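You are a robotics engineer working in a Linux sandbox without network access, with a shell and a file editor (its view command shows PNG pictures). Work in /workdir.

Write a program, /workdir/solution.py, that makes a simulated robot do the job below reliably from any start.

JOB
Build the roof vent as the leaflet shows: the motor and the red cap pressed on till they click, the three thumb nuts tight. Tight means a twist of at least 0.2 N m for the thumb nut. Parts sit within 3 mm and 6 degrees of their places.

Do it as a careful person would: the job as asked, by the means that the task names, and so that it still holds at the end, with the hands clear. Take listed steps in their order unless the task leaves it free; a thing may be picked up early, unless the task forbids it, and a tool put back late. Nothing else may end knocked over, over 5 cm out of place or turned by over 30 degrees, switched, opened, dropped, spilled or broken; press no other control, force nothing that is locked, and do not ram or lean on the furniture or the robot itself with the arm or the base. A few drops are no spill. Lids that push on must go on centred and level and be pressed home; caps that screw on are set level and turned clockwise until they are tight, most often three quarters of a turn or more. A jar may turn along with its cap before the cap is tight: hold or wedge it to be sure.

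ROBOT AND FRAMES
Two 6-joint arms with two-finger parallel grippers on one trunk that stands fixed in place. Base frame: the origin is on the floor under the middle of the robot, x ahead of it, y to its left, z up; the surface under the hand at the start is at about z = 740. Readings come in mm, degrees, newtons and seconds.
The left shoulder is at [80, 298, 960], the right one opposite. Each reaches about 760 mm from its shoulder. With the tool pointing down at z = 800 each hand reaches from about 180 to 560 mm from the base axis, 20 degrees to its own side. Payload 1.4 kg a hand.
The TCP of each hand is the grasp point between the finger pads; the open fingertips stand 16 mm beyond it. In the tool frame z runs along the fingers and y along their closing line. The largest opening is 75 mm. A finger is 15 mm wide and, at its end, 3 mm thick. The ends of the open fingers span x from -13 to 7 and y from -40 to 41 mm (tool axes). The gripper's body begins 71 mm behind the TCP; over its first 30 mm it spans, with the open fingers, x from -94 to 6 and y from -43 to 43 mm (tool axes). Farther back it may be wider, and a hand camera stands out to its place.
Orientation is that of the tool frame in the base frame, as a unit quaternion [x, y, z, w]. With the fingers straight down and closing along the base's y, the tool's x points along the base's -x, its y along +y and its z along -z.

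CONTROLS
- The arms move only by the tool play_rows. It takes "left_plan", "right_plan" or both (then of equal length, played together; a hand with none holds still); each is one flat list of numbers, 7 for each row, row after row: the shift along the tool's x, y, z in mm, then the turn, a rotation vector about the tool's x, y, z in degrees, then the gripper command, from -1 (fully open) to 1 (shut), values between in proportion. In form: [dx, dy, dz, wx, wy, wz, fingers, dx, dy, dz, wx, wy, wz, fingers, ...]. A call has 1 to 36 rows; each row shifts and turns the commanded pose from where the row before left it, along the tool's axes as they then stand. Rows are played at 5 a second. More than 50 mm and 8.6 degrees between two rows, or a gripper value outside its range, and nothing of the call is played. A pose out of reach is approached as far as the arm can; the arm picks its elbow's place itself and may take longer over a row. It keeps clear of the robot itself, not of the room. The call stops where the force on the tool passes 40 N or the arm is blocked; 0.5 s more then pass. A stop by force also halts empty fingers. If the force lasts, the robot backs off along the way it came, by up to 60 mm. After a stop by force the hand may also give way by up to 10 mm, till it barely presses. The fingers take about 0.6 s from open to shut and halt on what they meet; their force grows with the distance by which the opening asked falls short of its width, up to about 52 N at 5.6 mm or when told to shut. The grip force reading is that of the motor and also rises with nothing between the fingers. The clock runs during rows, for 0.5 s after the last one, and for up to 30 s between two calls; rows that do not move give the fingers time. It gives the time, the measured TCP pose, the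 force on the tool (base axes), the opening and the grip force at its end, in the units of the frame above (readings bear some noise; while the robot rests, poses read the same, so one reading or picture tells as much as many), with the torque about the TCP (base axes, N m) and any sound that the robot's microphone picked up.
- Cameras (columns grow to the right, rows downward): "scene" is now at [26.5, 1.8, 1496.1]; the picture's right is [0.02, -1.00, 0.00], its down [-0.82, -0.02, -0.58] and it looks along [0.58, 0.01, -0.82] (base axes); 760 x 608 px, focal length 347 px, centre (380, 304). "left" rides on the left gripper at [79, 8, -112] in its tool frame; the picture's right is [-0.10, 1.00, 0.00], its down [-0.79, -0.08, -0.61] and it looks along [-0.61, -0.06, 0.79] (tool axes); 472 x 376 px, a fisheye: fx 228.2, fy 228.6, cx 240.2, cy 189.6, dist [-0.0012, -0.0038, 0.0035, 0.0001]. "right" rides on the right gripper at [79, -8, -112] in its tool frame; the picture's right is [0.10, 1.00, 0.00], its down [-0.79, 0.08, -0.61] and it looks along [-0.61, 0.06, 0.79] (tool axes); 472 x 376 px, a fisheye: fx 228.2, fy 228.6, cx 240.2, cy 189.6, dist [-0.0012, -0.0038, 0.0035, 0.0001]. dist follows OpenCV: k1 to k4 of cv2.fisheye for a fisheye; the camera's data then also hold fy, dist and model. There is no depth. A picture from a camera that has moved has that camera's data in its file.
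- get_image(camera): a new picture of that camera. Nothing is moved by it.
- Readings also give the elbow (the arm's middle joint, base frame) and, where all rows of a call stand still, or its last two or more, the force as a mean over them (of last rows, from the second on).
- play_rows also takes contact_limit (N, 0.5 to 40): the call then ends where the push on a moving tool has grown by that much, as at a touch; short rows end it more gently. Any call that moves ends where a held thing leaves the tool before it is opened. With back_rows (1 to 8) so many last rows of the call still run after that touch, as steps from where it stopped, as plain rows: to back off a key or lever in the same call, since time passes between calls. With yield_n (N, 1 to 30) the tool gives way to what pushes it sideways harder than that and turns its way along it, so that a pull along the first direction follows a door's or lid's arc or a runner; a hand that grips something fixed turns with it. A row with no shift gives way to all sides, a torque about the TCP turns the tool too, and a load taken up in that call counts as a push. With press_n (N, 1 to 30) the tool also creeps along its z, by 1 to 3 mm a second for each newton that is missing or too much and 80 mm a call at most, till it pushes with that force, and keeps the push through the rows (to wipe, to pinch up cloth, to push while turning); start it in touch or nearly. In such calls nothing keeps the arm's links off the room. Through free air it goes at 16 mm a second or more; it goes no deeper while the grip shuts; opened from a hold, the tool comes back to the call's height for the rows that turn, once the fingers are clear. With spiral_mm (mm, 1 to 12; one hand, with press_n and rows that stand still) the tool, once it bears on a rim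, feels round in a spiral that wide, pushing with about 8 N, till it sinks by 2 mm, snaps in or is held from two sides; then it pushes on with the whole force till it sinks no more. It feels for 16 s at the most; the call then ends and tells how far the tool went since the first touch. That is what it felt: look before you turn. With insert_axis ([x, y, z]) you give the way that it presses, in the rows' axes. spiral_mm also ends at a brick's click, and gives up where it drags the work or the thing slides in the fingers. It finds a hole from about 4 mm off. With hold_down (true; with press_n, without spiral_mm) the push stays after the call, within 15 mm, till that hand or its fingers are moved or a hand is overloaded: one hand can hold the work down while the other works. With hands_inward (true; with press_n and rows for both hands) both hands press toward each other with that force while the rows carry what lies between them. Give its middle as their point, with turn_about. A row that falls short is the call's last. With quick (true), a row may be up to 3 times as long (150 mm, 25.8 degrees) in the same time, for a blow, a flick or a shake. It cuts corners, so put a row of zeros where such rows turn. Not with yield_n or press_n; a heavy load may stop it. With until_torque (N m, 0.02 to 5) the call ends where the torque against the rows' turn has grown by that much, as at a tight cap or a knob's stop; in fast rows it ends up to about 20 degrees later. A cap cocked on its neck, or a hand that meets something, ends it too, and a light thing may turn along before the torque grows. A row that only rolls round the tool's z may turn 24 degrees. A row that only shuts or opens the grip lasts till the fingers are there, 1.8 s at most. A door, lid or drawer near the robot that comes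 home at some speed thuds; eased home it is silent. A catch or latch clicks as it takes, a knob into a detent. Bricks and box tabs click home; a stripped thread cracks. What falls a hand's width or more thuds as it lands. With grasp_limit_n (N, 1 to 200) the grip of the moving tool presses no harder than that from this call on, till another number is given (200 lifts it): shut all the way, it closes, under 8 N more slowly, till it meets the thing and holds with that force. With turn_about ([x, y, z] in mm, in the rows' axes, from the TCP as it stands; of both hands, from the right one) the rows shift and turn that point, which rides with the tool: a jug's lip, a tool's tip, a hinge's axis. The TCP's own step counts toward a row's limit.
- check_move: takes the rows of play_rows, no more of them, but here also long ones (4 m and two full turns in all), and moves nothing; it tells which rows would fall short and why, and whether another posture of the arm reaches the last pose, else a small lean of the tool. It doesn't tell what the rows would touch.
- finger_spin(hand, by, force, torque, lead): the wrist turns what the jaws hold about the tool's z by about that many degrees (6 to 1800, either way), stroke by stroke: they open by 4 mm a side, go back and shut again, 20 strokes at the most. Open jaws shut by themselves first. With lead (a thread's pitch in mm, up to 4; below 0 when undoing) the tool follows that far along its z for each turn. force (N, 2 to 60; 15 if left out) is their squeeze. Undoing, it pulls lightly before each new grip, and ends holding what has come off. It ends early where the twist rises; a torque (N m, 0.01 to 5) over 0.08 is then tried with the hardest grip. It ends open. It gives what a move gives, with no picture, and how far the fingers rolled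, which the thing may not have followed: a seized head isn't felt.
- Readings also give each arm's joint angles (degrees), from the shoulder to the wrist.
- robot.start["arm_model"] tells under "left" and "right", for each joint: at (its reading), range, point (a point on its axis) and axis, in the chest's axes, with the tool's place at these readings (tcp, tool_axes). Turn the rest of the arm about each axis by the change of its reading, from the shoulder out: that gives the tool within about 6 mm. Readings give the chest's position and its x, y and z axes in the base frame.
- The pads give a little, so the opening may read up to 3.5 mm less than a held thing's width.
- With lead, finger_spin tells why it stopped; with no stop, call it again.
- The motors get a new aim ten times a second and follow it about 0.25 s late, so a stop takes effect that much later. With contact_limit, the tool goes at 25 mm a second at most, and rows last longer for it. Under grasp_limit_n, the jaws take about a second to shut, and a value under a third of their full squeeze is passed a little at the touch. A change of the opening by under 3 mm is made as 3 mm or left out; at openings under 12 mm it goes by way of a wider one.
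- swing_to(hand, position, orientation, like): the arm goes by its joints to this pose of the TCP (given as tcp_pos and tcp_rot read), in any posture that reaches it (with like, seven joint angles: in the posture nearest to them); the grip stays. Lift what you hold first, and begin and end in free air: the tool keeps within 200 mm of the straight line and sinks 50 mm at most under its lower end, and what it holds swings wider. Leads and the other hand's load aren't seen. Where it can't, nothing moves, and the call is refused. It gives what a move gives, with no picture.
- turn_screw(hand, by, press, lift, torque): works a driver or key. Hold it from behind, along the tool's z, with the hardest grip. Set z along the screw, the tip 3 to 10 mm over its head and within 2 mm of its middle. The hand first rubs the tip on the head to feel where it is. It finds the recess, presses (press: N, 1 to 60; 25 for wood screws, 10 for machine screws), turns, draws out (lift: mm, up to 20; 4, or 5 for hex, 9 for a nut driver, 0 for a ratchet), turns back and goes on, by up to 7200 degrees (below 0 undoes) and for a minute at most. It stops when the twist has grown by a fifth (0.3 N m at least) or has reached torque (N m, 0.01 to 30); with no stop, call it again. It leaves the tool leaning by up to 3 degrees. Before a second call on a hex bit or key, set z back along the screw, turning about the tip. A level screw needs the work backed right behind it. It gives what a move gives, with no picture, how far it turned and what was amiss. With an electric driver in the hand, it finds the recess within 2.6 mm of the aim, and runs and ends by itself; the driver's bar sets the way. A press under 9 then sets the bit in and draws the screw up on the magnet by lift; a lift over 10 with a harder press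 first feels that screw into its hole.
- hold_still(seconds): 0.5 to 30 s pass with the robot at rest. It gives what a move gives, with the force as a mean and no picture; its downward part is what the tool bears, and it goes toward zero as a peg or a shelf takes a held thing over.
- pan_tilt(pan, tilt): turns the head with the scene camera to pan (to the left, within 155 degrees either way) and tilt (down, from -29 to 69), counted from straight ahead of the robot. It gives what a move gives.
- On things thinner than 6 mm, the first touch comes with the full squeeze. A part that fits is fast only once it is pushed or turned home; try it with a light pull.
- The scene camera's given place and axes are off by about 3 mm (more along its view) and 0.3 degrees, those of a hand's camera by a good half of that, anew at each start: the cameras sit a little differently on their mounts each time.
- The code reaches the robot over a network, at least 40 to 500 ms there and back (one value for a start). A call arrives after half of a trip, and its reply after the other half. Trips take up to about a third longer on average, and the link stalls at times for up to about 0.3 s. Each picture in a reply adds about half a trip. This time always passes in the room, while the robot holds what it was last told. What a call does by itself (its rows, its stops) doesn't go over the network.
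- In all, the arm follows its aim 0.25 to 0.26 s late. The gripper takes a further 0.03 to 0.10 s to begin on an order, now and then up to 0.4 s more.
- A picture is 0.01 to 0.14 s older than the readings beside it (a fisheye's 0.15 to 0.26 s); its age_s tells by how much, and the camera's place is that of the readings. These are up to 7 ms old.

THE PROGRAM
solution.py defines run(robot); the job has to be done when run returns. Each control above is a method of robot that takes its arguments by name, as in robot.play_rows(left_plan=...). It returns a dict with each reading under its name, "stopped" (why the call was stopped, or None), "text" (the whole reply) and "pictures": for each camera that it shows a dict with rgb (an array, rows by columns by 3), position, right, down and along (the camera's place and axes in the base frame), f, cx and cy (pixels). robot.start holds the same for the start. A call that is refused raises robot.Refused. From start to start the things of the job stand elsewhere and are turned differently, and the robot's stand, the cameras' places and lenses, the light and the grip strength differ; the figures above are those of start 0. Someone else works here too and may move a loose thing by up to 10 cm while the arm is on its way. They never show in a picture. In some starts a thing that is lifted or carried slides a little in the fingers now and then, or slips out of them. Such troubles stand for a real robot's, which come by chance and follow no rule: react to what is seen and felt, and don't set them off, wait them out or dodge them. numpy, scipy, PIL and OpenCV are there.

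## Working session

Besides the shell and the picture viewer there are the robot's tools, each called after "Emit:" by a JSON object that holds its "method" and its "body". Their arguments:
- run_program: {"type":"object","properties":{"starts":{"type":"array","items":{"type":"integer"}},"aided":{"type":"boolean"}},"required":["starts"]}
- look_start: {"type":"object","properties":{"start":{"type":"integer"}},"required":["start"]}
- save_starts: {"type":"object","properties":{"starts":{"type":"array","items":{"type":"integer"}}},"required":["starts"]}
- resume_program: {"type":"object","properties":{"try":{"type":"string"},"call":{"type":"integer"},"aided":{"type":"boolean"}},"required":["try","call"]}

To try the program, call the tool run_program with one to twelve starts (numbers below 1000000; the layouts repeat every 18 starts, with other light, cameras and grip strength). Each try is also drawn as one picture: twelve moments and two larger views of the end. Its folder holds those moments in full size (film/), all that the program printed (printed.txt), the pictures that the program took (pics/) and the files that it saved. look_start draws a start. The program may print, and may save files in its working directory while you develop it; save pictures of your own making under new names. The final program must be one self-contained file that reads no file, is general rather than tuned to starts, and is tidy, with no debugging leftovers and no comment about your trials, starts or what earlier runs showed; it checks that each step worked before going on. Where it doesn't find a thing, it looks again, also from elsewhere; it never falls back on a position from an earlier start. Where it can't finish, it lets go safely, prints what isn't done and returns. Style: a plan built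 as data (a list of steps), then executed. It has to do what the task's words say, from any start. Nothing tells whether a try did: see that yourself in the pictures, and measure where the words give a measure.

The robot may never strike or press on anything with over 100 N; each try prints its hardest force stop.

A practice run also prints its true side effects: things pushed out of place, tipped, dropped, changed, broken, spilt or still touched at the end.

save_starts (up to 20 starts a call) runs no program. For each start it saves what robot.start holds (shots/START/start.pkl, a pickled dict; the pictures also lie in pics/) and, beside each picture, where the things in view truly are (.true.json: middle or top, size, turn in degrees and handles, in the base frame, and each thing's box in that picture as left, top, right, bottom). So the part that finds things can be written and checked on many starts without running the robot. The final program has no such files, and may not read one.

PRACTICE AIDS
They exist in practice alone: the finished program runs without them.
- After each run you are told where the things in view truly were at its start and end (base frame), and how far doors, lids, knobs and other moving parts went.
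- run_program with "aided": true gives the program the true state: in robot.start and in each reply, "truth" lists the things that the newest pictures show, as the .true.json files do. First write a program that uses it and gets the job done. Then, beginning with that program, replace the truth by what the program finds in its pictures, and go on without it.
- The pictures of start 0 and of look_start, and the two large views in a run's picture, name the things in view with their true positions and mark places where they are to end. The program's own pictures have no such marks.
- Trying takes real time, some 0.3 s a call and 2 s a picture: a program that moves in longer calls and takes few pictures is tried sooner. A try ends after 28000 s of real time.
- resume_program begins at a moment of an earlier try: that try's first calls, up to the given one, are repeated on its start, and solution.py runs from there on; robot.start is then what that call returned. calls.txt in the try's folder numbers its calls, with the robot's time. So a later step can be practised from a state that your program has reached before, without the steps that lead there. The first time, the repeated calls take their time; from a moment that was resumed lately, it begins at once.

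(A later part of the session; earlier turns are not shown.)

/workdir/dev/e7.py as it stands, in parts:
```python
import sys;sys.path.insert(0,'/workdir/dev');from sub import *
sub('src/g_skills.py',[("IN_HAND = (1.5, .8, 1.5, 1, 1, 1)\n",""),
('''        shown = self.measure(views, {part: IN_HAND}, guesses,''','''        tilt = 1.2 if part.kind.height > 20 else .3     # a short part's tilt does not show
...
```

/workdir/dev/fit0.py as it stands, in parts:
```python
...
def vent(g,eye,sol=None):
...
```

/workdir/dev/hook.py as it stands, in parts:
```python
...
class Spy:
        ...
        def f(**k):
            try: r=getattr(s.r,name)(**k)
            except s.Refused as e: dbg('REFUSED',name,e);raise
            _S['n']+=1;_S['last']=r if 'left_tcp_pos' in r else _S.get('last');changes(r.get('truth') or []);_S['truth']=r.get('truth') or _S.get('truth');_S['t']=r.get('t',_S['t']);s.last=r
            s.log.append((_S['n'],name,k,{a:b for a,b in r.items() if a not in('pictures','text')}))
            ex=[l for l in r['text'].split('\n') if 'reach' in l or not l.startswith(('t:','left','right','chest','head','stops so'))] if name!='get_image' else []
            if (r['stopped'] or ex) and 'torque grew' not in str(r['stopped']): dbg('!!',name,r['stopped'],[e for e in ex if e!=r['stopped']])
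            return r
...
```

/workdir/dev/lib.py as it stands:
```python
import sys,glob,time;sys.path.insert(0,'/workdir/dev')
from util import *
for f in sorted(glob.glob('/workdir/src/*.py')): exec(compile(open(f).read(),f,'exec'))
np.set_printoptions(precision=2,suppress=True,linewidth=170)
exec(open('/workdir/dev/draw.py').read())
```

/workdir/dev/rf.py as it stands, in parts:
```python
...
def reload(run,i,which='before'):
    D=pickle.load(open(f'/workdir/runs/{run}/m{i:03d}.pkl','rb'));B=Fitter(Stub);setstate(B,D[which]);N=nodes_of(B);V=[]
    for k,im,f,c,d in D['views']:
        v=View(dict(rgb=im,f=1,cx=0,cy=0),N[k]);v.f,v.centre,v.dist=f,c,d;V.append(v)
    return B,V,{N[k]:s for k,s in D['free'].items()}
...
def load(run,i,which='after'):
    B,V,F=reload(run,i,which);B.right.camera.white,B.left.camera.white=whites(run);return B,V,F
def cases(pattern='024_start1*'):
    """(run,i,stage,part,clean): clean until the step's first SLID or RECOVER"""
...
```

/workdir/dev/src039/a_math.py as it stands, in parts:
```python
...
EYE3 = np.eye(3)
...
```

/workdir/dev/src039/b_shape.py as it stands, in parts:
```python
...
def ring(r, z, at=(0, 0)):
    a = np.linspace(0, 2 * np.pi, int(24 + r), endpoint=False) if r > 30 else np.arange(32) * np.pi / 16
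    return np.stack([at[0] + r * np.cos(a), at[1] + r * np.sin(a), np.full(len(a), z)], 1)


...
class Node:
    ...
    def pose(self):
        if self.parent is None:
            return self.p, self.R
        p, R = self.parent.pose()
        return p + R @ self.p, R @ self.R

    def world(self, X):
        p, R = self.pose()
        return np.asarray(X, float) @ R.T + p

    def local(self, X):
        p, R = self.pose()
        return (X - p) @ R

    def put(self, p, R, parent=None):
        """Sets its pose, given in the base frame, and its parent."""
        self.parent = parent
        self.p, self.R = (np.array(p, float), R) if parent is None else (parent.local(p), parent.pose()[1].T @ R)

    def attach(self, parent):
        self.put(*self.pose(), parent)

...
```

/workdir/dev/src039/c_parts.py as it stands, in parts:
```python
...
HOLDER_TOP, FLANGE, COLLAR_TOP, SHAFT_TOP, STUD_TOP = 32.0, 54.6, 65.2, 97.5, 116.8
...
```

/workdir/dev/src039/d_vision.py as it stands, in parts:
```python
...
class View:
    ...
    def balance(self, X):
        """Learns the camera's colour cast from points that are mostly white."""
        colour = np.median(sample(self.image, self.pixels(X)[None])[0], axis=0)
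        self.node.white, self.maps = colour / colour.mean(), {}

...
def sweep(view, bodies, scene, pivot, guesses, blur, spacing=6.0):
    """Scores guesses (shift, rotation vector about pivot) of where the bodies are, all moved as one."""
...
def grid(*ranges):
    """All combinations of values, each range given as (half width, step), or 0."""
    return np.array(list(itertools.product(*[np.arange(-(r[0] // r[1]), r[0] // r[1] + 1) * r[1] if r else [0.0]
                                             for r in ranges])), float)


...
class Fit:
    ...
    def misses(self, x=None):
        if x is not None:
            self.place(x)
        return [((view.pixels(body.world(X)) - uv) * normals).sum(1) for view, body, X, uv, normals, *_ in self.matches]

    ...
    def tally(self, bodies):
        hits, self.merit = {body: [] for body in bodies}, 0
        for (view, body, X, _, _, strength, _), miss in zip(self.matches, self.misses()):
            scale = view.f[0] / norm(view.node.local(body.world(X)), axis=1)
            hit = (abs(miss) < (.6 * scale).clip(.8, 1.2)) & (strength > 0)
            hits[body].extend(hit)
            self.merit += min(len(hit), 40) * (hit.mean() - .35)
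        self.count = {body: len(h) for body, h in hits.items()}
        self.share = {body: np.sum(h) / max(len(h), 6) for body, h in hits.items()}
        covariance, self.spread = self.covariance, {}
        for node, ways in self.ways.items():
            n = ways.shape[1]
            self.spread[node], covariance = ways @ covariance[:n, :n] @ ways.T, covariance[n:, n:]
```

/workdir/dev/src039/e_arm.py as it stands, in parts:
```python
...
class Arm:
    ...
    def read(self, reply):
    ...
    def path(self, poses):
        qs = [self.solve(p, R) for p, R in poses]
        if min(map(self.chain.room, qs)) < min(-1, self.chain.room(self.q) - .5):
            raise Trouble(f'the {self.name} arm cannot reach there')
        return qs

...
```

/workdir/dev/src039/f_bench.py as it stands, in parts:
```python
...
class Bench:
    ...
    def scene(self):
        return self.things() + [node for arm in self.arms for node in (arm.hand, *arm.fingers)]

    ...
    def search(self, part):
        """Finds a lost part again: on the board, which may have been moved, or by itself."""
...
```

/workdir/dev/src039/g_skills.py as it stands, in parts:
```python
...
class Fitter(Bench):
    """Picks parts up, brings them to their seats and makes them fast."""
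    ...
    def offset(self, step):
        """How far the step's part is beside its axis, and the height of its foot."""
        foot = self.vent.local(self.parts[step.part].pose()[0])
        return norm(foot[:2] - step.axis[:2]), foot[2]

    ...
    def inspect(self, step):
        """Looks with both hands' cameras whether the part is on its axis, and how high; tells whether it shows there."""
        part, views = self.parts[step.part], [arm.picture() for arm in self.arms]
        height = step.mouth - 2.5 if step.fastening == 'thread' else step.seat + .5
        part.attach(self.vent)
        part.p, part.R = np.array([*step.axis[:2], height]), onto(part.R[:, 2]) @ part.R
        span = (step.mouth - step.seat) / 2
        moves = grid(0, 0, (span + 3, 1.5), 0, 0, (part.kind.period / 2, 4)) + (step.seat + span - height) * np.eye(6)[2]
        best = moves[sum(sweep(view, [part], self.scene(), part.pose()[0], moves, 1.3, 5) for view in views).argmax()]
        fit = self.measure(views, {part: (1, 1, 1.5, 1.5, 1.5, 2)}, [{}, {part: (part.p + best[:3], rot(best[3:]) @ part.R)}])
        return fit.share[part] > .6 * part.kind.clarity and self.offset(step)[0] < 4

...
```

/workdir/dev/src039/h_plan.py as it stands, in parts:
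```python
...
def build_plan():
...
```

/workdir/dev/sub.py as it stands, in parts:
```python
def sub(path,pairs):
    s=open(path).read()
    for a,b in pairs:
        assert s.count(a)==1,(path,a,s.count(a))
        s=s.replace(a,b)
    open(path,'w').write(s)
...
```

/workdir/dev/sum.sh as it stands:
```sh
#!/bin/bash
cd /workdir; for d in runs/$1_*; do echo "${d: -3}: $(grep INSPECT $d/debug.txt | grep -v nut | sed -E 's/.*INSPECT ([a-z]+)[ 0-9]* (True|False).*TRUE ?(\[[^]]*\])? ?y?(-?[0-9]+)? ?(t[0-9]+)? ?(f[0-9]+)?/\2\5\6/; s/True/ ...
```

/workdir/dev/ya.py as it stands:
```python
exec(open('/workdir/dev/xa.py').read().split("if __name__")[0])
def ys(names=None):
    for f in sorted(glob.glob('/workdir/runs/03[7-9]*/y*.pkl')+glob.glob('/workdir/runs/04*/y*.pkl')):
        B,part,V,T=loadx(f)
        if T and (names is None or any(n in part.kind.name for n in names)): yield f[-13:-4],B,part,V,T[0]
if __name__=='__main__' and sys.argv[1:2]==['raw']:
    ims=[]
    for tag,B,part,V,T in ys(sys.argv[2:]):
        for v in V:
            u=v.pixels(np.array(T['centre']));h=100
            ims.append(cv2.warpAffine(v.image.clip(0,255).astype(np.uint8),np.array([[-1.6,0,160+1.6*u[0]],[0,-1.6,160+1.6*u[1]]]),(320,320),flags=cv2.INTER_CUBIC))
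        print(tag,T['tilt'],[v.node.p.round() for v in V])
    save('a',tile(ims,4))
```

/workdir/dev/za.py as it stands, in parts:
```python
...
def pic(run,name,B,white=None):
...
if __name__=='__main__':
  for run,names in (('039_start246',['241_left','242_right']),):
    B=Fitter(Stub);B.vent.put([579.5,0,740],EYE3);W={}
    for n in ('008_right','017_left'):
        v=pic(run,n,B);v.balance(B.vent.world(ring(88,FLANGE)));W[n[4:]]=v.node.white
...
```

```bash
cd /workdir; export OMP_NUM_THREADS=1 OPENBLAS_NUM_THREADS=1; cat > dev/zb.py <<'E'
exec(open('/workdir/dev/rf.py').read())
P={s.part:s for s in build_plan()}
def redo(run,i,name,drop=None):
    B,V,F=reload(run,i,'before')
    if len(V)<2: return
    for a in B.arms: a.picture=lambda a=a:next(v for v in V if v.node is a.camera);a.held=None
    if drop: B.parts[drop].attach(B.parts[drop].parent)
    om=B.measure;out=[]
    B.measure=lambda *a,**k:(out.append(om(*a,**k)),out[-1])[1]
    B.inspect(P[name]);f=out[0];m=B.parts[name];hits={t:[] for t in (1.2,1.6,2)}
    for mt,miss in zip(f.matches,f.misses()):
        if mt[1] is m:
            for t in hits: hits[t].extend((abs(miss)<t)&(mt[5]>0))
    sw=[sweep(v,[m],B.scene(),m.pose()[0],np.zeros((1,6)),1.3,5)[0] for v in V]
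    return [f.share[m],*[np.mean(h) for h in hits.values()],sum(sw),*B.offset(P[name])]
if __name__=='__main__':
    R=[]
    for pat in sys.argv[2:]:
        seen=set()
        for run,i,stage,part,clean in cases(pat):
            if not part.startswith('sleeve') or not clean: continue
            if stage=='inspect':
                R.append(('pos',part,run,i,redo(run,i,part)))
                if part!='sleeve 2': n=f'sleeve {int(part[-1])+1}';R.append(('neg',n,run,i,redo(run,i,n)))
            elif stage=='sight' and (run,part) not in seen:
                seen.add((run,part));R.append(('neg2',part,run,i,redo(run,i,part)))
    pickle.dump(R,open(sys.argv[1],'wb'))
E
(timeout 280 python dev/zb.py /tmp/zb1.pkl '036_*' &  timeout 280 python dev/zb.py /tmp/zb2.pkl '035_*' & wait); python - <<'E'
import pickle,numpy as np
np.set_printoptions(precision=2,suppress=True,linewidth=170)
R=pickle.load(open('/tmp/zb1.pkl','rb'))+pickle.load(open('/tmp/zb2.pkl','rb'))
for k in ('pos','neg','neg2'):
  for p in ('sleeve 0','sleeve 1','sleeve 2'):
    A=np.array([r[4] for r in R if r[0]==k and r[1]==p and r[4]])
    if len(A): print(k,p,len(A),'min',A.min(0),'max',A.max(0))
E
```

```text
pos sleeve 0 23 min [ 0.74  0.77  0.83  0.91  0.45  0.03 55.33] max [ 1.    1.    1.    1.    1.77  0.83 56.25]
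pos sleeve 1 23 min [ 0.58  0.78  0.86  0.88  1.26  0.22 55.73] max [ 0.82  1.    1.    1.    1.62  0.71 56.27]
pos sleeve 2 23 min [ 0.83  0.86  0.93  0.94  1.09  0.1  55.63] max [ 0.96  1.    1.    1.    1.6   1.37 56.29]
neg sleeve 1 23 min [ 0.    0.    0.2   0.2   0.    0.01 55.07] max [ 0.67  0.67  0.67  0.83  0.38  2.45 76.33]
neg sleeve 2 23 min [ 0.11  0.11  0.14  0.2   0.21  0.17 55.64] max [ 0.58  0.65  0.67  0.79  0.68  2.58 89.73]
neg2 sleeve 0 23 min [ 0.11  0.17  0.39  0.42  0.29  0.22 55.18] max [  0.65   0.7    0.72   0.73   1.16   4.15 120.93]
neg2 sleeve 1 23 min [ 0.31  0.35  0.42  0.45  0.33  0.34 63.18] max [  0.54   0.63   0.67   0.67   0.97   2.57 120.07]
neg2 sleeve 2 23 min [ 0.13  0.19  0.24  0.27  0.45  0.39 56.28] max [  0.63   0.68   0.76   0.76   1.06   3.25 120.01]
```

```bash
cd /workdir; python - <<'E'
import pickle,numpy as np
np.set_printoptions(precision=2,suppress=True,linewidth=170)
R=pickle.load(open('/tmp/zb1.pkl','rb'))+pickle.load(open('/tmp/zb2.pkl','rb'))
N=[r for r in R if r[0]!='pos' and r[4] and r[4][-1]<58.5 and r[4][-2]<4]
print(len(N))
for r in sorted(N,key=lambda r:-r[4][0])[:14]: print(r[:4],np.array(r[4]))
for r in sorted([r for r in R if r[0]=='pos'],key=lambda r:r[4][4])[:6]: print(r[:4],np.array(r[4]))
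E
grep -B3 -A3 "INSPECT sleeve 1 False" runs/036_start202/debug.txt runs/031_start148/debug.txt | cut -c1-220
```

```text
40
('neg', 'sleeve 1', '036_start206', 42) [ 0.67  0.67  0.67  0.83  0.    0.08 55.2 ]
('neg', 'sleeve 2', '036_start209', 54) [ 0.55  0.58  0.67  0.67  0.58  2.58 57.48]
('neg', 'sleeve 1', '036_start198', 46) [ 0.5   0.5   0.5   0.5   0.    0.15 55.31]
('neg', 'sleeve 2', '035_start192', 48) [ 0.47  0.5   0.53  0.56  0.25  0.73 56.96]
('neg', 'sleeve 2', '036_start206', 49) [ 0.45  0.55  0.65  0.65  0.55  2.36 56.48]
('neg', 'sleeve 1', '036_start203', 42) [ 0.43  0.43  0.57  0.57  0.    0.07 55.7 ]
('neg', 'sleeve 1', '036_start207', 44) [ 0.43  0.43  0.43  0.57  0.    0.06 55.74]
('neg', 'sleeve 1', '035_start194', 45) [ 0.43  0.57  0.57  0.57  0.    0.1  55.73]
('neg', 'sleeve 2', '036_start203', 49) [ 0.42  0.61  0.64  0.7   0.55  2.52 57.72]
('neg', 'sleeve 2', '035_start187', 51) [ 0.39  0.47  0.67  0.67  0.49  1.07 56.15]
('neg', 'sleeve 2', '036_start207', 51) [ 0.37  0.49  0.54  0.57  0.51  2.38 55.67]
('neg', 'sleeve 2', '035_start197', 50) [ 0.35  0.44  0.56  0.59  0.28  1.59 56.08]
('neg', 'sleeve 1', '036_start199', 42) [ 0.33  0.4   0.4   0.4   0.    0.06 55.27]
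('neg', 'sleeve 1', '036_start204', 47) [ 0.33  0.33  0.33  0.5   0.    0.12 55.76]
('pos', 'sleeve 0', '035_start194', 45) [ 0.74  0.77  0.83  0.91  0.45  0.3  55.74]
('pos', 'sleeve 0', '036_start198', 46) [ 0.86  0.92  0.94  0.97  0.57  0.43 55.64]
('pos', 'sleeve 0', '035_start190', 42) [ 0.92  0.94  1.    1.    0.58  0.62 55.45]
('pos', 'sleeve 0', '035_start195', 45) [ 0.85  0.88  0.91  0.91  0.71  0.15 55.75]
('pos', 'sleeve 0', '036_start206', 42) [ 0.89  0.97  1.    1.    0.97  0.83 55.87]
('pos', 'sleeve 0', '036_start203', 42) [ 0.82  0.92  0.97  1.    0.99  0.53 55.53]
runs/036_start202/debug.txt-[188] jaws (25.4,) gap 25.8 grip 0.0 F [-2  0  0]
runs/036_start202/debug.txt-[190]   move l to [542.  72. 890.] err [ 1.  -0.6  1.1] eq [ 0.   0.1 -0.3  0.1 -0.  -0.2] F [ 0  1 -1] gap 25.8
runs/036_start202/debug.txt-[192] M48 l[ 0.1 -0.7  0.5][ 0.  -0.1 -0.1] r[-0.2  0.3 -0. ][0.  0.  0.1] sleeve 1[-0.1  0.3  0.7][ 0.4 -0.2 -0. ] 0.60/75 vent 0.91/487 g2
runs/036_start202/debug.txt:[192] INSPECT sleeve 1 False [ 0.3 56.2] seat 55 TRUE [540.  67.  81.] y-146 t0 f56
runs/036_start202/debug.txt-[192] RECOVER sleeve 1 Lost('the sleeve does not show at its seat') ['carry_out', 'install']
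runs/036_start202/debug.txt-[192] SNAP rec192 t 448.5
runs/036_start202/debug.txt-[193] jaws (37.8,) gap 38.0 grip 0.1 F [0 1 0]
--
runs/031_start148/debug.txt-[190]   move r to [528. -98. 905.] err [-0.6 -0.2 -0.8] eq [ 0.1 -0.   0.1  0.   0.3  0.2] F [ 1 -1  0] gap 75.1
runs/031_start148/debug.txt-[191]   move l to [529.  92. 905.] err [-0.6  0.2 -1.4] eq [ 0.   0.   0.2 -0.   0.2  0. ] F [-2  0  0] gap 11.9
runs/031_start148/debug.txt-[193] M51 l[0.1 0.8 0.3][-0.   0.   0.1] r[ 0.3 -1.6  0.1][-0.   0.1 -0.2] sleeve 1[ 1.  -0.3  1.2][0.3 0.4 0. ] 0.31/59 vent 0.91/516 g2
runs/031_start148/debug.txt:[193] INSPECT sleeve 1 False [ 1.  56.7] seat 55 TRUE [656.   0.  81.] y-97 t0 f56
runs/031_start148/debug.txt-[194]   move l to [ 240.  450. 1000.] err [ 0.2 -1.2 -0.1] eq [ 0.1  0.1 -0.   0.2 -0.3 -0.2] F [0 1 1] gap 11.9
runs/031_start148/debug.txt-[195]   move r to [ 241. -450. 1000.] err [-1.9  1.5  1.5] eq [ 0.2 -0.  -0.3  0.9  0.3  0.1] F [-1 -1  0] gap 75.1
runs/031_start148/debug.txt-[197] SURVEY sleeve 1 [457. 210. 752.] 2 0.71
```

```bash
cd /workdir; export OMP_NUM_THREADS=1 OPENBLAS_NUM_THREADS=1; cat > dev/zc.py <<'E'
exec(open('/workdir/dev/zb.py').read().split("if __name__")[0].replace("sum(sw),","sum(sw),max(sw),f.count[m],"))
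R=[];names=list(P)
for pat in sys.argv[2:]:
    for run,i,stage,part,clean in cases(pat):
        if stage=='inspect' and clean:
            R.append(('pos',part,run,i,redo(run,i,part)))
            if part!='nut 2': n=names[names.index(part)+1];R.append(('neg',n,run,i,redo(run,i,n)))
pickle.dump(R,open(sys.argv[1],'wb'))
E
(timeout 500 python dev/zc.py /tmp/zb1.pkl '036_*' &  timeout 500 python dev/zc.py /tmp/zb2.pkl '035_*' & wait); python - <<'E'
import pickle,numpy as np
np.set_printoptions(precision=2,suppress=True,linewidth=170)
R=pickle.load(open('/tmp/zb1.pkl','rb'))+pickle.load(open('/tmp/zb2.pkl','rb'))
print('share 1.2px sum max count')
for p in dict.fromkeys(r[1] for r in R):
    A=np.array([r[4] for r in R if r[0]=='pos' and r[1]==p and r[4]])[:,[0,1,4,5,6]];N=np.array([r[4] for r in R if r[0]=='neg' and r[1]==p and r[4]])
    print(f'{p:9}','pos min',A.min(0),'neg max',N[:,[0,1,4,5,6]].max(0) if len(N) else '')
E
```

```text
share 1.2px sum max count
motor     pos min [  0.53   0.63   0.27   0.18 117.  ] neg max 
wheel     pos min [  0.51   0.61   1.     0.51 357.  ] neg max [  0.08   0.08   0.07   0.07 347.  ]
cap       pos min [ 0.88  0.9   1.75  0.95 39.  ] neg max [ 0.  0.  0.  0. 31.]
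screen    pos min [  0.72   0.87   1.7    0.87 274.  ] neg max [  0.4    0.45   0.34   0.2  332.  ]
sleeve 0  pos min [ 0.74  0.77  0.45  0.45 27.  ] neg max [ 0.57  0.61  0.64  0.64 33.  ]
sleeve 1  pos min [ 0.58  0.78  1.26  0.67 69.  ] neg max [ 0.67  0.67  0.38  0.34 54.  ]
sleeve 2  pos min [ 0.83  0.86  1.09  0.55 72.  ] neg max [ 0.58  0.65  0.68  0.68 45.  ]
dome      pos min [  0.77   0.82   1.07   0.59 255.  ] neg max [  0.26   0.31   0.15   0.14 206.  ]
nut 0     pos min [ 0.45  0.52  0.64  0.6  53.  ] neg max [ 0.02  0.02  0.    0.   51.  ]
nut 1     pos min [ 0.56  0.61  1.    0.6  55.  ] neg max [ 0.09  0.09  0.    0.   97.  ]
nut 2     pos min [ 0.54  0.6   0.61  0.57 54.  ] neg max [ 0.  0.  0.  0. 58.]
```

```bash
cd /workdir; export OMP_NUM_THREADS=1 OPENBLAS_NUM_THREADS=1; python - <<'E'
import sys; sys.path.insert(0,'dev')
from sub import sub
sub('src/g_skills.py',[("""        best = moves[sum(sweep(view, [part], self.scene(), part.pose()[0], moves, 1.3, 5) for view in views).argmax()]
""","""        scores = sum(sweep(view, [part], self.scene(), part.pose()[0], moves, 1.3, 5) for view in views)
        best = moves[scores.argmax()]
"""),("""        return fit.share[part] > .6 * part.kind.clarity and self.offset(step)[0] < 4""",
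"""        return (fit.share[part] > .6 * part.kind.clarity or scores.max() > 1) and self.offset(step)[0] < 4""")])
E
cat > dev/zd.py <<'E'
exec(open('/workdir/dev/za.py').read().split("if __name__")[0])
P={s.part:s for s in build_plan()}
def score(B,V,name):
    step=P[name];part=B.parts[name];part.attach(B.vent);height=step.seat+.5
    part.p,part.R=np.array([*step.axis[:2],height]),EYE3;span=(step.mouth-step.seat)/2
    moves = grid(0, 0, (span + 3, 1.5), 0, 0, (part.kind.period / 2, 4)) + (step.seat + span - height) * np.eye(6)[2]
    s=sum(sweep(v,[part],B.scene(),part.pose()[0],moves,1.3,5) for v in V);return s.max(),height+moves[s.argmax(),2]
run='039_start246';B=Fitter(Stub);B.vent.put([579.5,0,740],EYE3);W={}
for n in ('008_right','017_left'):
    v=pic(run,n,B);v.balance(B.vent.world(ring(88,FLANGE)));W[n[4:]]=v.node.white
for st in build_plan()[:6]: m=B.parts[st.part];m.parent=B.vent;m.p=np.array([*st.axis[:2],st.seat+.5])
for names in (['241_left','242_right'],['290_left','291_right']):
    V=[pic(run,n,B,W[n[4:]]) for n in names];print(score(B,V,'sleeve 1'),score(B,V,'sleeve 2'));B.parts['sleeve 2'].p=np.array([0,900,0.])
import collections;D=collections.defaultdict(list)
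for run,i,stage,part,clean in cases('03[56]_*'):
    if stage=='inspect' and clean and part in('screen','sleeve 0','sleeve 1'):
        B,V,F=reload(run,i,'after')
        if part!='screen': D['pos '+part].append(score(B,V,part)[0]);B,V,F=reload(run,i,'after')
        n=list(P)[list(P).index(part)+1];D['neg '+n].append(score(B,V,n)[0])
for k,v in D.items(): print(k,np.sort(v)[[0,1,2,-3,-2,-1]])
E
python dev/zd.py; python - <<'E'
import re,glob,collections,numpy as np
D=collections.defaultdict(list)
for d in sorted(glob.glob('runs/03[568]_*')):
    L=open(d+'/debug.txt').read().split('\n');part='prep';k=0;bad=False
    for j,l in enumerate(L):
        if ' STEP ' in l: part=l.split('STEP ')[1].strip('-').split()[0];k=0;bad=False
        if 'RECOVER' in l: bad=True
        if bad: continue
        tag=d[5:8]+d[-4:]+':'+l.split(']')[0][1:]
        m=re.search(r'SURVEY ([a-z ]+) \[.* ([-\d.]+)$',l)
        if m: D['survey '+m[1]].append((float(m[2]),tag))
        if re.search(r'\] M\d+ ',l):
            v=re.search(r'vent ([\d.]+)/(\d+)',l)
            if part=='prep': D['calib'].append((float(v[1]),tag));continue
            s=re.search(part+r'[ \d]*\[.*?\]\[.*?\] ([\d.]+)/(\d+)',l)
            nxt=' '.join(L[j+1:j+4]);stage='sight' if 'sight' in L[j+1] or 'SLID' in L[j+1] or ('holes' in L[j+1] and 'sight' in L[j+2]) else 'inspect' if 'INSPECT' in L[j+1] else f'pick{min(k,3)}';k+=1
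            if s and int(s[2])>=8 and stage not in('inspect','pick3') and 'RECOVER' not in nxt: D[f'{part} {stage}'].append((float(s[1]),s[2],tag))
        m=re.search(r'jaws \(0, .* gap ([\d.]+)',l)
        if m: D[part+' gap'].append((float(m[1]),tag))
for k,v in sorted(D.items()):
    v.sort();print(f'{k:20}',len(v),'med',v[len(v)//2][0],'max',v[-1][0],*['/'.join(map(str,x)) for x in v[:3]])
E
```

```text
008_right vent 0.95
017_left vent 0.96
241_left vent 0.84
242_right vent 0.92
(np.float64(0.6779657190519109), np.float64(55.900000000000006)) (np.float64(0.12855056835124928), np.float64(58.900000000000006))
290_left vent 0.85
291_right vent 0.92
(np.float64(0.6484603580854735), np.float64(55.900000000000006)) (np.float64(0.6540886863462342), np.float64(58.900000000000006))
neg sleeve 0 [0.   0.   0.   0.27 0.36 0.61]
pos sleeve 0 [0.78 0.92 0.97 1.49 1.52 1.78]
neg sleeve 1 [0.   0.   0.   0.22 0.28 0.38]
pos sleeve 1 [1.25 1.35 1.36 1.56 1.57 1.57]
neg sleeve 2 [0.23 0.24 0.24 0.53 0.54 0.55]
calib                216 med 0.93 max 0.97 0.86/036t202:15 0.87/036t201:8 0.87/036t209:15
cap gap              25 med 17.6 max 18.0 17.1/036t206:82 17.2/035t189:112 17.3/035t188:88
cap pick0            25 med 1.0 max 1.0 1.0/20/035t187:76 1.0/20/035t188:82 1.0/20/035t189:106
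cap pick1            25 med 1.0 max 1.0 0.88/16/035t189:108 0.92/26/035t192:78 0.96/25/035t191:87
cap pick2            25 med 0.88 max 1.0 0.76/25/035t195:90 0.79/19/036t204:86 0.81/26/035t189:110
cap sight            88 med 0.86 max 1.0 0.62/21/036t201:114 0.68/22/035t194:109 0.73/22/035t194:101
dome gap             26 med 33.0 max 33.1 32.6/035t188:232 32.7/035t195:246 32.7/036t206:230
dome pick0           26 med 0.85 max 0.9 0.73/128/035t192:215 0.78/127/036t203:228 0.8/128/036t201:250
dome pick1           26 med 0.74 max 0.81 0.65/126/035t191:239 0.67/128/036t205:241 0.69/121/035t193:227
dome pick2           26 med 0.68 max 0.73 0.54/138/035t193:229 0.61/140/035t187:234 0.61/142/035t191:241
dome sight           72 med 0.81 max 0.88 0.69/237/036t202:240 0.73/241/035t193:237 0.75/245/035t193:242
motor gap            34 med 30.9 max 31.2 30.6/036t206:25 30.8/035t192:25 30.8/035t195:26
motor pick0          34 med 0.7 max 0.82 0.57/80/036t199:19 0.62/77/038t224:19 0.64/80/035t197:19
motor pick1          34 med 0.74 max 0.8 0.58/134/038t222:21 0.62/126/036t200:21 0.63/128/036t202:21
motor pick2          34 med 0.66 max 0.8 0.56/133/036t200:23 0.57/136/038t230:23 0.58/130/038t222:23
motor sight          129 med 0.77 max 0.85 0.59/111/036t198:37 0.61/142/036t205:37 0.61/143/036t205:39
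nut gap              72 med 25.7 max 26.1 25.2/035t191:444 25.2/036t199:260 25.2/036t201:577
nut pick0            72 med 0.92 max 1.0 0.79/24/035t193:392 0.83/24/035t186:312 0.83/24/035t192:430
nut pick1            72 med 0.63 max 0.83 0.43/58/035t187:609 0.45/53/036t206:256 0.5/52/036t206:431
nut pick2            72 med 0.62 max 0.73 0.42/40/036t204:275 0.47/38/038t227:138 0.47/45/035t186:316
nut sight            212 med 0.63 max 0.83 0.41/49/035t195:644 0.43/49/036t208:471 0.45/49/036t201:715
screen gap           29 med 3.4 max 4.8 1.9/038t231:80 2.4/035t195:131 2.7/035t197:125
screen pick0         29 med 0.97 max 0.99 0.87/170/036t205:122 0.88/168/035t187:114 0.9/169/035t191:118
screen pick1         29 med 0.82 max 0.91 0.48/249/038t231:75 0.49/251/035t189:144 0.56/245/036t206:107
screen pick2         29 med 0.77 max 0.93 0.5/234/035t186:145 0.53/213/038t222:146 0.59/162/035t193:115
screen sight         81 med 0.76 max 0.88 0.47/191/036t199:127 0.52/183/036t209:136 0.52/186/035t190:143
sleeve gap           75 med 12.9 max 13.3 12.1/035t190:241 12.2/035t191:214 12.2/035t195:216
sleeve pick0         75 med 0.79 max 1.0 0.61/33/035t195:209 0.61/33/036t208:203 0.64/33/036t208:176
sleeve pick1         75 med 0.95 max 1.0 0.69/58/036t208:178 0.81/59/035t193:170 0.82/62/035t196:179
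sleeve pick2         75 med 0.94 max 1.0 0.58/65/035t197:209 0.59/63/035t194:214 0.66/58/036t204:215
sleeve sight         241 med 0.83 max 1.0 0.51/61/036t202:186 0.54/61/036t208:195 0.61/56/036t207:232
survey dome          36 med 0.81 max 0.87 0.52/038t224:4 0.65/038t225:4 0.71/035t186:4
survey parts board   36 med 0.55 max 0.61 0.48/035t195:4 0.48/035t197:4 0.49/036t201:4
survey screen        36 med 0.92 max 0.95 0.87/036t201:4 0.87/038t232:4 0.88/035t195:4
survey vent base     36 med 0.63 max 0.68 0.55/038t222:4 0.56/035t186:4 0.57/035t190:4
survey wheel         36 med 0.5 max 0.6 0.43/036t201:4 0.43/036t207:4 0.43/038t222:4
wheel gap            29 med 28.5 max 29.0 27.1/035t192:54 27.1/035t195:61 27.1/036t198:55
wheel pick0          32 med 0.74 max 0.78 0.63/164/036t208:52 0.65/183/038t226:44 0.67/179/035t190:50
wheel pick1          31 med 0.56 max 0.65 0.1/274/038t230:55 0.47/265/038t226:46 0.48/264/038t222:50
wheel pick2          30 med 0.49 max 0.59 0.26/277/038t222:52 0.32/274/038t226:48 0.34/260/036t201:59
wheel sight          77 med 0.43 max 0.51 0.3/343/036t207:64 0.35/344/035t190:78 0.36/339/036t207:74
```

```bash
cd /workdir; export OMP_NUM_THREADS=1 OPENBLAS_NUM_THREADS=1; cp dev/src039/g_skills.py src/g_skills.py; python - <<'E'
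import sys; sys.path.insert(0,'dev')
from sub import sub
sub('src/d_vision.py',[("(.6 * scale).clip(.8, 1.2)","(.8 * scale).clip(.8, 1.2)")])
E
sed -i "s/(('039_start246',\['241_left','242_right'\]),)/(('039_start246',['241_left','242_right']),('039_start246',['290_left','291_right']))/" dev/za.py; python dev/za.py | grep -E "^0\."
(timeout 500 python dev/zc.py /tmp/zb1.pkl '036_*' &  timeout 500 python dev/zc.py /tmp/zb2.pkl '035_*' & wait); python - <<'E'
import pickle,numpy as np
np.set_printoptions(precision=2,suppress=True,linewidth=170)
R=pickle.load(open('/tmp/zb1.pkl','rb'))+pickle.load(open('/tmp/zb2.pkl','rb'))
for p in dict.fromkeys(r[1] for r in R):
    A=np.array([r[4] for r in R if r[0]=='pos' and r[1]==p and r[4]]);N=np.array([r[4] for r in R if r[0]=='neg' and r[1]==p and r[4]])
    print(f'{p:9}','pos',np.sort(A[:,0])[:3],'h',A[:,-1].min().round(1),A[:,-1].max().round(1),'neg',*([f'{n[0]:.2f}/{n[6]:.0f}/h{n[-1]:.0f}' for n in N[np.argsort(-N[:,0])[:4]]] if len(N) else []))
E
```

```text
0.6078431372549019 51 [-38.27  66.57  56.11]
0.6 50 [-38.21  66.64  56.09]
motor     pos [0.6  0.61 0.62] h 14.9 15.7 neg
wheel     pos [0.55 0.57 0.58] h 61.9 62.3 neg 0.08/198/h100 0.07/228/h101 0.06/240/h100 0.06/225/h102
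cap       pos [0.88 0.9  0.9 ] h 85.9 86.4 neg 0.00/28/h82 0.00/30/h82 0.00/22/h82 0.00/20/h82
screen    pos [0.77 0.77 0.82] h 55.4 56.0 neg 0.42/310/h57 0.40/318/h57 0.40/306/h57 0.40/304/h56
sleeve 0  pos [0.74 0.78 0.81] h 55.3 56.2 neg 0.57/28/h57 0.50/8/h52 0.40/15/h55 0.29/7/h107
sleeve 1  pos [0.73 0.74 0.75] h 55.7 56.3 neg 0.67/6/h55 0.50/6/h55 0.44/54/h76 0.43/7/h56
sleeve 2  pos [0.83 0.85 0.85] h 55.6 56.3 neg 0.58/36/h90 0.55/33/h57 0.51/39/h82 0.49/39/h75
dome      pos [0.81 0.85 0.85] h 85.2 86.1 neg 0.26/194/h86 0.26/199/h86 0.25/199/h85 0.24/197/h87
nut 0     pos [0.52 0.54 0.54] h 114.5 115.7 neg 0.02/44/h116 0.00/39/h116 0.00/41/h116 0.00/41/h116
nut 1     pos [0.61 0.64 0.64] h 115.7 116.5 neg 0.09/97/h120 0.00/54/h116 0.00/44/h109 0.00/37/h109
nut 2     pos [0.6  0.6  0.61] h 115.2 116.4 neg 0.00/46/h109 0.00/58/h116 0.00/46/h109 0.00/46/h109
```

```bash
cd /workdir; cat dev/seat.py; bash dev/sum.sh 036 | cut -c1-200; grep -n "^\[5[0-9]\]" runs/038_start230/debug.txt | cut -c1-200 | grep -v "   pulse" | head -20; grep SURVEY runs/038_start224/debug.txt | head -7; grep -h "dome" runs/038_start224/debug.txt | head -3 | cut -c1-200
```

```text
import sys,re,glob
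for run in sorted(glob.glob(f'/workdir/runs/{sys.argv[1]}_*')):
    for part in open(run+'/debug.txt').read().split(' STEP ')[9:]:
        Ls=part.split('\n');S=[l for l in Ls if 'STROKE' in l]
        if not S: continue
        y0=int(re.search(r' y(\S+) t',[l for l in Ls if 'sight foot' in l][-1])[1])
        M=[re.search(r'STROKE (\S+).* grip (\S+) T (\S+) F.* nut (\S+) TRUE.* y(\S+) t\S+ f(\S+)',l) for l in S];M=[m for m in M if m]
        tot=[];y=y0;a=0
        for m in M: d=(y-int(m[5])+20)%360-20;a+=d;y=int(m[5]);tot.append((a,d,m))
        k=next(i for i in range(len(tot)) if tot[i][0]>tot[-1][0]-45)
        print(run[-3:],part[:5],'y0',y0,'total',tot[-1][0],':',*[f"{a-2160}{'!' if m[1]!='None' else '(%s)'%m[3]}" for a,d,m in tot[k:k+8]])
198: 14 62 86 56 56 56 56 86  nuts 34 41 41  slid=2 snap=2 1746.4
199: 14 62 86 56 56 56 56 86  nuts 37 45 47  slid=1 snap=2 1902.4
200: 14  nuts  slid=0 snap=2 353.3
[62] RECOVER wheel Lost('the fan wheel slipped out of the fingers') ['carry_out', 'install', 'present', 'travel', 'move', 'play']
[76] RECOVER wheel Lost('the fan wheel is nowhere to be seen') ['carry_out', 'recover', 'search', 'find']
[86] RECOVER wheel Lost('the fan wheel is nowhere to be seen') ['carry_out', 'recover', 'search', 'find']
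[96] RECOVER wheel Lost('the fan wheel is nowhere to be seen') ['carry_out', 'recover', 'search', 'find']
[107] RECOVER wheel Lost('the fan wheel is nowhere to be seen') ['carry_out', 'recover', 'search', 'find']
[117] RECOVER wheel Lost('the fan wheel is nowhere to be seen') ['carry_out', 'recover', 'search', 'find']
[128] RECOVER wheel Lost('the fan wheel is nowhere to be seen') ['carry_out', 'recover', 'search', 'find']
[138] TRACE ne 1957, in _
    dbg('RECOVER',st.part,repr(a[0]),[f.name for f in traceback.extract_tb(a[0].__traceback__) if f.name not in('_','<lambda>')]);snap(B,f"rec{_S['n']}",trouble=(type(a[0
201: 14 62 86 56 56 56 56 86  nuts 34 41 41  slid=1 snap=2 1887.0
202: 14 62 86 56 56 False56 56 56 86  nuts 37 42 37  slid=0 snap=2 1881.6
[192] RECOVER sleeve 1 Lost('the sleeve does not show at its seat') ['carry_out', 'install']
203: 14 62 86 56 56 56 56 86  nuts 32 39 43  slid=2 snap=2 1666.7
204: 14 62 86 56 56 56 56 86  nuts 41 43 49  slid=1 snap=2 1791.8
205: 14 62 86 56 56 56 56 86  nuts 27 31 33  slid=1 snap=2 1720.4
206: 14 62 86 56 56 56 56 86  nuts 34 38 38  slid=1 snap=2 1785.7
207: 14 62 86 56 56 56 56 86  nuts 29 38 38  slid=1 snap=2 1786.0
208: 14 62 86 56 56 56 56 86  nuts 35 41 49  slid=0 snap=2 1673.7
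209: 14 62 86 56 56 56 56 86  nuts 36 45 35  slid=0 snap=2 1643.5
65:[51] M14 l[-0.9 -1.1 -0.3][-0.   0.1 -0.1] r[0. 0. 0.][-0. -0.  0.] motor[-0.2  0.3  0.5][-0.4 -0.7  0.5] 0.69/124 vent 0.85/865 g2
66:[51] INSPECT motor True [ 0.3 15.5] seat 14.5 TRUE [579.   0.  56.] y-136 t0 f14
67:[51] STEP -wheel
68:[51] grips l 36 [(29, 46, 1), (-30, 46, 1)]
69:[52]   move l to [626. 214. 902.] err [ 0.2 -0.5  0.6] eq [-0.  -0.1  0.  -0.1 -0.3 -0.1] F [-1  1  0] gap 75.0
70:[53] M15 l[ 0.7 -2.   0.3][-0.1 -0.1 -0.1] wheel[1.7 0.4 0. ][0.  0.  0.2] 0.73/209 vent 1.00/53 g2
71:[53] grips l 36 [(29, 46, 1), (-30, 46, 1)]
72:[54] SEEN fan wheel [696. 189. 752.] yaw -109.0 tilt 0
73:[54]   move l to [649. 226. 797.] err [ 0.1 -0.1 -0.4] eq [-0.1  0.   0.  -0.1 -0.3 -0.1] F [ 0 -1  0] gap 75.0
74:[55] M16 l[ 0.1 -0.3 -0. ][-0.1 -0.1 -0. ] wheel[4.7 0.5 0. ][0. 0. 1.] 0.10/274 vent 0.87/30 g2
75:[55] FAIL the fan wheel is not where it was
76:[55] END robot t 128.2 real 257 cpu 27
[4] SURVEY vent base [586.   3. 740.] 0 0.64
[4] SURVEY parts board [512. 279. 740.] -99 0.56
[4] SURVEY wheel [677. 187. 740.] 17 0.54
[4] SURVEY screen [712. 361. 740.] -2 0.94
[4] SURVEY dome [ 539. -285.  740.] 0 0.52
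[4] SURVEY dome [ 539. -285.  740.] 0 0.52
```

```bash
cd /workdir; for s in 198 204 209; do echo $s; cat runs/036_start$s/printed.txt | grep held; grep STROKE runs/036_start$s/debug.txt | tail -7 | sed -E 's/ +/ /g' | cut -c1-150; done; grep -h "held against" runs/03[56]*/printed.txt | awk '{m=0; for(i=5;i<=8;i++) if($i+0>m) m=$i+0; print m}' | sort -n | head -20 | tr '\n' ' '
```

```text
198
nut 0: held against 0.22 0.67 0.57 0.59 N m
nut 1: held against 0.22 0.22 0.23 0.24 N m
nut 2: held against 0.44 0.42 0.40 0.40 N m
[747] STROKE None gap 25.6 grip 30.1 T 0.04 F [-6 3 1] z 125.2 nut 110.5 TRUE [541. -66. 118.] y53 t0 f110 t 1664.9
[751] STROKE None gap 25.2 grip 29.7 T 0.08 F [-7 3 0] z 129.5 nut 110.3 TRUE [541. -66. 118.] y-41 t0 f110 t 1676.8
[756] STROKE None gap 25.4 grip 29.6 T 0.44 F [-8 2 0] z 126.8 nut 110.0 TRUE [541. -66. 117.] y-128 t0 f110 t 1688.5
[759] STROKE stopped in row 14 (l gap 20.6 grip 0.0 T -0.03 F [-1 0 1] z 140.2 nut 109.9 TRUE [541. -66. 117.] y-140 t0 f110 t 1699.4
[764] STROKE None gap 25.8 grip 51.2 T 0.42 F [-9 2 0] z 129.4 nut 109.8 TRUE [541. -66. 117.] y-143 t0 f110 t 1711.1
[767] STROKE None gap 25.8 grip 51.4 T 0.4 F [-9 3 0] z 130.6 nut 109.8 TRUE [541. -66. 117.] y-144 t0 f110 t 1722.2
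[771] STROKE stopped in row 7 (le gap 25.6 grip 50.6 T -0.21 F [-1 1 0] z 130.3 nut 109.9 TRUE [541. -66. 117.] y-144 t0 f110 t 1731.2
204
nut 0: held against 0.22 0.43 0.48 0.50 N m
nut 1: held against 0.52 0.22 0.40 0.40 N m
nut 2: held against 0.38 0.28 0.41 0.40 N m
[807] STROKE None gap 25.8 grip 58.7 T 0.07 F [-2 -1 1] z 130.6 nut 111.0 TRUE [540. -67. 118.] y74 t0 f110 t 1710.3
[812] STROKE None gap 25.5 grip 50.9 T 0.1 F [ 1 -2 0] z 117.3 nut 110.8 TRUE [540. -67. 118.] y-10 t0 f110 t 1722.1
[816] STROKE None gap 25.2 grip 44.8 T 0.1 F [-3 0 0] z 127.4 nut 110.7 TRUE [540. -67. 117.] y-92 t0 f110 t 1732.6
[820] STROKE None gap 25.2 grip 43.4 T 0.38 F [-7 2 0] z 126.4 nut 110.3 TRUE [541. -67. 117.] y-151 t0 f110 t 1743.4
[827] STROKE None gap 25.5 grip 58.3 T 0.28 F [ 2 -3 1] z 123.5 nut 110.4 TRUE [540. -67. 117.] y-159 t0 f110 t 1756.4
[831] STROKE None gap 25.8 grip 59.3 T 0.41 F [ 0 -2 0] z 119.5 nut 110.2 TRUE [540. -67. 117.] y-161 t0 f110 t 1766.2
[837] STROKE stopped in row 15 (l gap 25.8 grip 58.4 T -0.38 F [2 1 3] z 129.1 nut 110.2 TRUE [541. -67. 117.] y-162 t0 f110 t 1778.3
209
nut 0: held against 0.18 0.22 0.40 0.40 N m
nut 1: held against 0.22 0.22 0.34 0.40 N m
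nut 2: held against 0.22 0.22 0.40 0.40 N m
[678] STROKE None gap 25.8 grip 46.2 T 0.02 F [-3 2 0] z 129.5 nut 110.7 TRUE [541. -66. 118.] y98 t0 f111 t 1580.7
[681] STROKE None gap 25.8 grip 46.8 T 0.06 F [-6 2 0] z 129.2 nut 110.4 TRUE [541. -66. 118.] y2 t0 f110 t 1591.9
[684] STROKE None gap 25.6 grip 36.6 T 0.09 F [-6 2 0] z 128.7 nut 110.2 TRUE [541. -66. 118.] y-94 t0 f110 t 1601.6
[687] STROKE stopped in row 13 (l gap 25.2 grip 41.4 T -0.19 F [ 3 -1 0] z 130.9 nut 109.9 TRUE [541. -66. 117.] y-156 t0 f110 t 1611.2
[691] STROKE stopped in row 4 (le gap 25.1 grip 58.3 T -0.4 F [-3 6 0] z 131.9 nut 109.7 TRUE [541. -66. 117.] y-159 t0 f110 t 1617.8
[695] STROKE stopped in row 6 (le gap 25.2 grip 57.5 T -0.57 F [-2 5 0] z 129.1 nut 109.8 TRUE [541. -66. 117.] y-171 t0 f110 t 1622.9
[699] STROKE stopped in row 5 (le gap 25.6 grip 57.6 T -0.53 F [-2 5 0] z 130.5 nut 109.9 TRUE [541. -66. 117.] y-169 t0 f110 t 1628.1
0.22 0.22 0.24 0.33 0.38 0.39 0.4 0.4 0.4 0.4 0.4 0.4 0.4 0.4 0.4 0.4 0.4 0.4 0.4 0.4 
```

```bash
cd /workdir; export OMP_NUM_THREADS=1 OPENBLAS_NUM_THREADS=1; cat dev/xa.py | head -20; python - <<'E'
exec(open('/workdir/dev/ya.py').read().split("if __name__=='__main__' and")[0])
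for tag,B,part,V,T in ys():
    print(tag,part.kind.name,B.vent.local(np.array(T['centre'])).round(),'tilt',T['tilt'],'yaw',T['yaw'],T.get('foot_top_z'),[k for k,p in B.parts.items() if p.parent is B.vent], len(V))
print(T)
E
ls runs/038_*/snap_drop* | tr '\n' ' '
```

```text
exec(open('/workdir/dev/rf.py').read())
def loadx(f):
    D=pickle.load(open(f,'rb'));B=Fitter(Stub);setstate(B,D['state']);V=[]
    for p,R,w,im,ff,c,d in D['views']:
        v=View(dict(rgb=im,f=1,cx=0,cy=0),Camera(None,p,R));v.f,v.centre,v.dist=ff,c,d;v.node.white=w;V.append(v)
    return B,B.parts[D['name']],V,D['truth']
if __name__=='__main__' and sys.argv[1:2]==['show']:
    ims=[]
    for a in sys.argv[2:]:
        s,n=a.split(':');B,part,V,T=loadx(glob.glob(f'/workdir/runs/*_start{s}/x{int(n):04d}.pkl')[-1]);r=B.examine(part,V)
        f=Fit(V,[part],B.things(),{part:(.01,.01,.01,0,0,0)},(1.5,));h=hitmap(f,B,part,260,48);print(a,r,part.p.round(),round(tilt_of(part.R)),round(f.share[part],2),f.count[part])
        ims+=h+[np.zeros((260,260,3),np.uint8)]*(3-len(h))
    save('a',tile(ims,6))
222/y0139 red cap [-130.  161.   21.] tilt 87 yaw -27.0 [748.0, 774.0] ['motor', 'wheel'] 4
222/y0164 fly screen [-6. -3. 80.] tilt 0 yaw -115.0 [796.0, 845.0] ['motor', 'wheel'] 4
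223/y0104 sleeve [-48.  75.  81.] tilt 0 yaw -162.0 [796.0, 846.0] ['sleeve 0', 'screen'] 4
223/y0130 sleeve [71. -2. 81.] tilt 0 yaw -135.0 [796.0, 846.0] ['sleeve 0', 'screen'] 4
223/y0157 dome [-112.   -3.   89.] tilt 40 yaw -78.0 [726.0, 932.0] ['sleeve 0', 'screen'] 4
224/y0041 motor [19. -4. 58.] tilt 58 yaw -103.0 [758.0, 837.0] [] 4
224/y0065 fly screen [-0. 14. 87.] tilt 7 yaw -80.0 [793.0, 862.0] [] 4
225/y0042 motor [  7. -28.  57.] tilt 62 yaw -135.0 [757.0, 836.0] [] 4
225/y0068 fly screen [ 4. 15. 88.] tilt 7 yaw -102.0 [795.0, 861.0] [] 4
226/y0042 motor [-23. -10.  56.] tilt 63 yaw -123.0 [759.0, 834.0] [] 4
226/y0068 fan wheel [15. -5. 67.] tilt 31 yaw -121.0 [764.0, 851.0] [] 4
227/y0158 thumb nut [ 13.  35. 124.] tilt 6 yaw -106.0 [855.0, 873.0] ['sleeve 0', 'sleeve 1', 'sleeve 2', 'dome'] 4
227/y0183 thumb nut [-40.  66. 123.] tilt 0 yaw -116.0 [856.0, 871.0] ['sleeve 0', 'sleeve 1', 'sleeve 2', 'dome'] 4
227/y0208 thumb nut [-39. -68. 123.] tilt 0 yaw -137.0 [856.0, 871.0] ['sleeve 0', 'sleeve 1', 'sleeve 2', 'dome'] 4
228/y0079 fan wheel [ -4.   0. 103.] tilt 43 yaw -146.0 [788.0, 899.0] ['motor'] 4
229/y0308 fan wheel [20. 15. 56.] tilt 71 yaw -58.0 [730.0, 863.0] ['motor'] 4
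231/y0071 fan wheel [12. 21. 77.] tilt 5 yaw -92.0 [799.0, 835.0] ['motor'] 4
231/y0097 fly screen [15. 26. 87.] tilt 7 yaw -113.0 [795.0, 860.0] ['motor'] 4
232/y0091 fan wheel [ 0. 32. 77.] tilt 6 yaw -110.0 [798.0, 836.0] ['motor'] 4
232/y0117 dome [  3.  -5. 126.] tilt 0 yaw -87.0 [838.0, 894.0] ['motor'] 4
233/y0103 red cap [ 74. 305.   9.] tilt 180 yaw -170.0 [740.0, 758.0] ['motor', 'wheel'] 4
233/y0128 fly screen [-6.  0. 80.] tilt 0 yaw -177.0 [796.0, 845.0] ['motor', 'wheel'] 4
{'name': 'fly screen', 'centre': [578.0, -1.0, 820.0], 'size': [125.0, 125.0, 49.0], 'yaw': -177.0, 'tilt': 0, 'foot_top_z': [796.0, 845.0]}
runs/038_start222/snap_drop130.pkl runs/038_start222/snap_drop154.pkl runs/038_start223/snap_drop120.pkl runs/038_start223/snap_drop145.pkl runs/038_start223/snap_drop95.pkl runs/038_start224/snap_drop32.pkl runs/038_start224/snap_drop55.pkl runs/038_start225/snap_drop33.pkl runs/038_start225/snap_drop59.pkl runs/038_start226/snap_drop33.pkl runs/038_start226/snap_drop59.pkl runs/038_start227/snap_drop148.pkl runs/038_start227/snap_drop174.pkl runs/038_start227/snap_drop199.pkl runs/038_start228/snap_drop70.pkl runs/038_start229/snap_drop298.pkl runs/038_start231/snap_drop62.pkl runs/038_start231/snap_drop88.pkl runs/038_start232/snap_drop107.pkl runs/038_start232/snap_drop82.pkl runs/038_start233/snap_drop119.pkl runs/038_start233/snap_drop94.pkl 
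```

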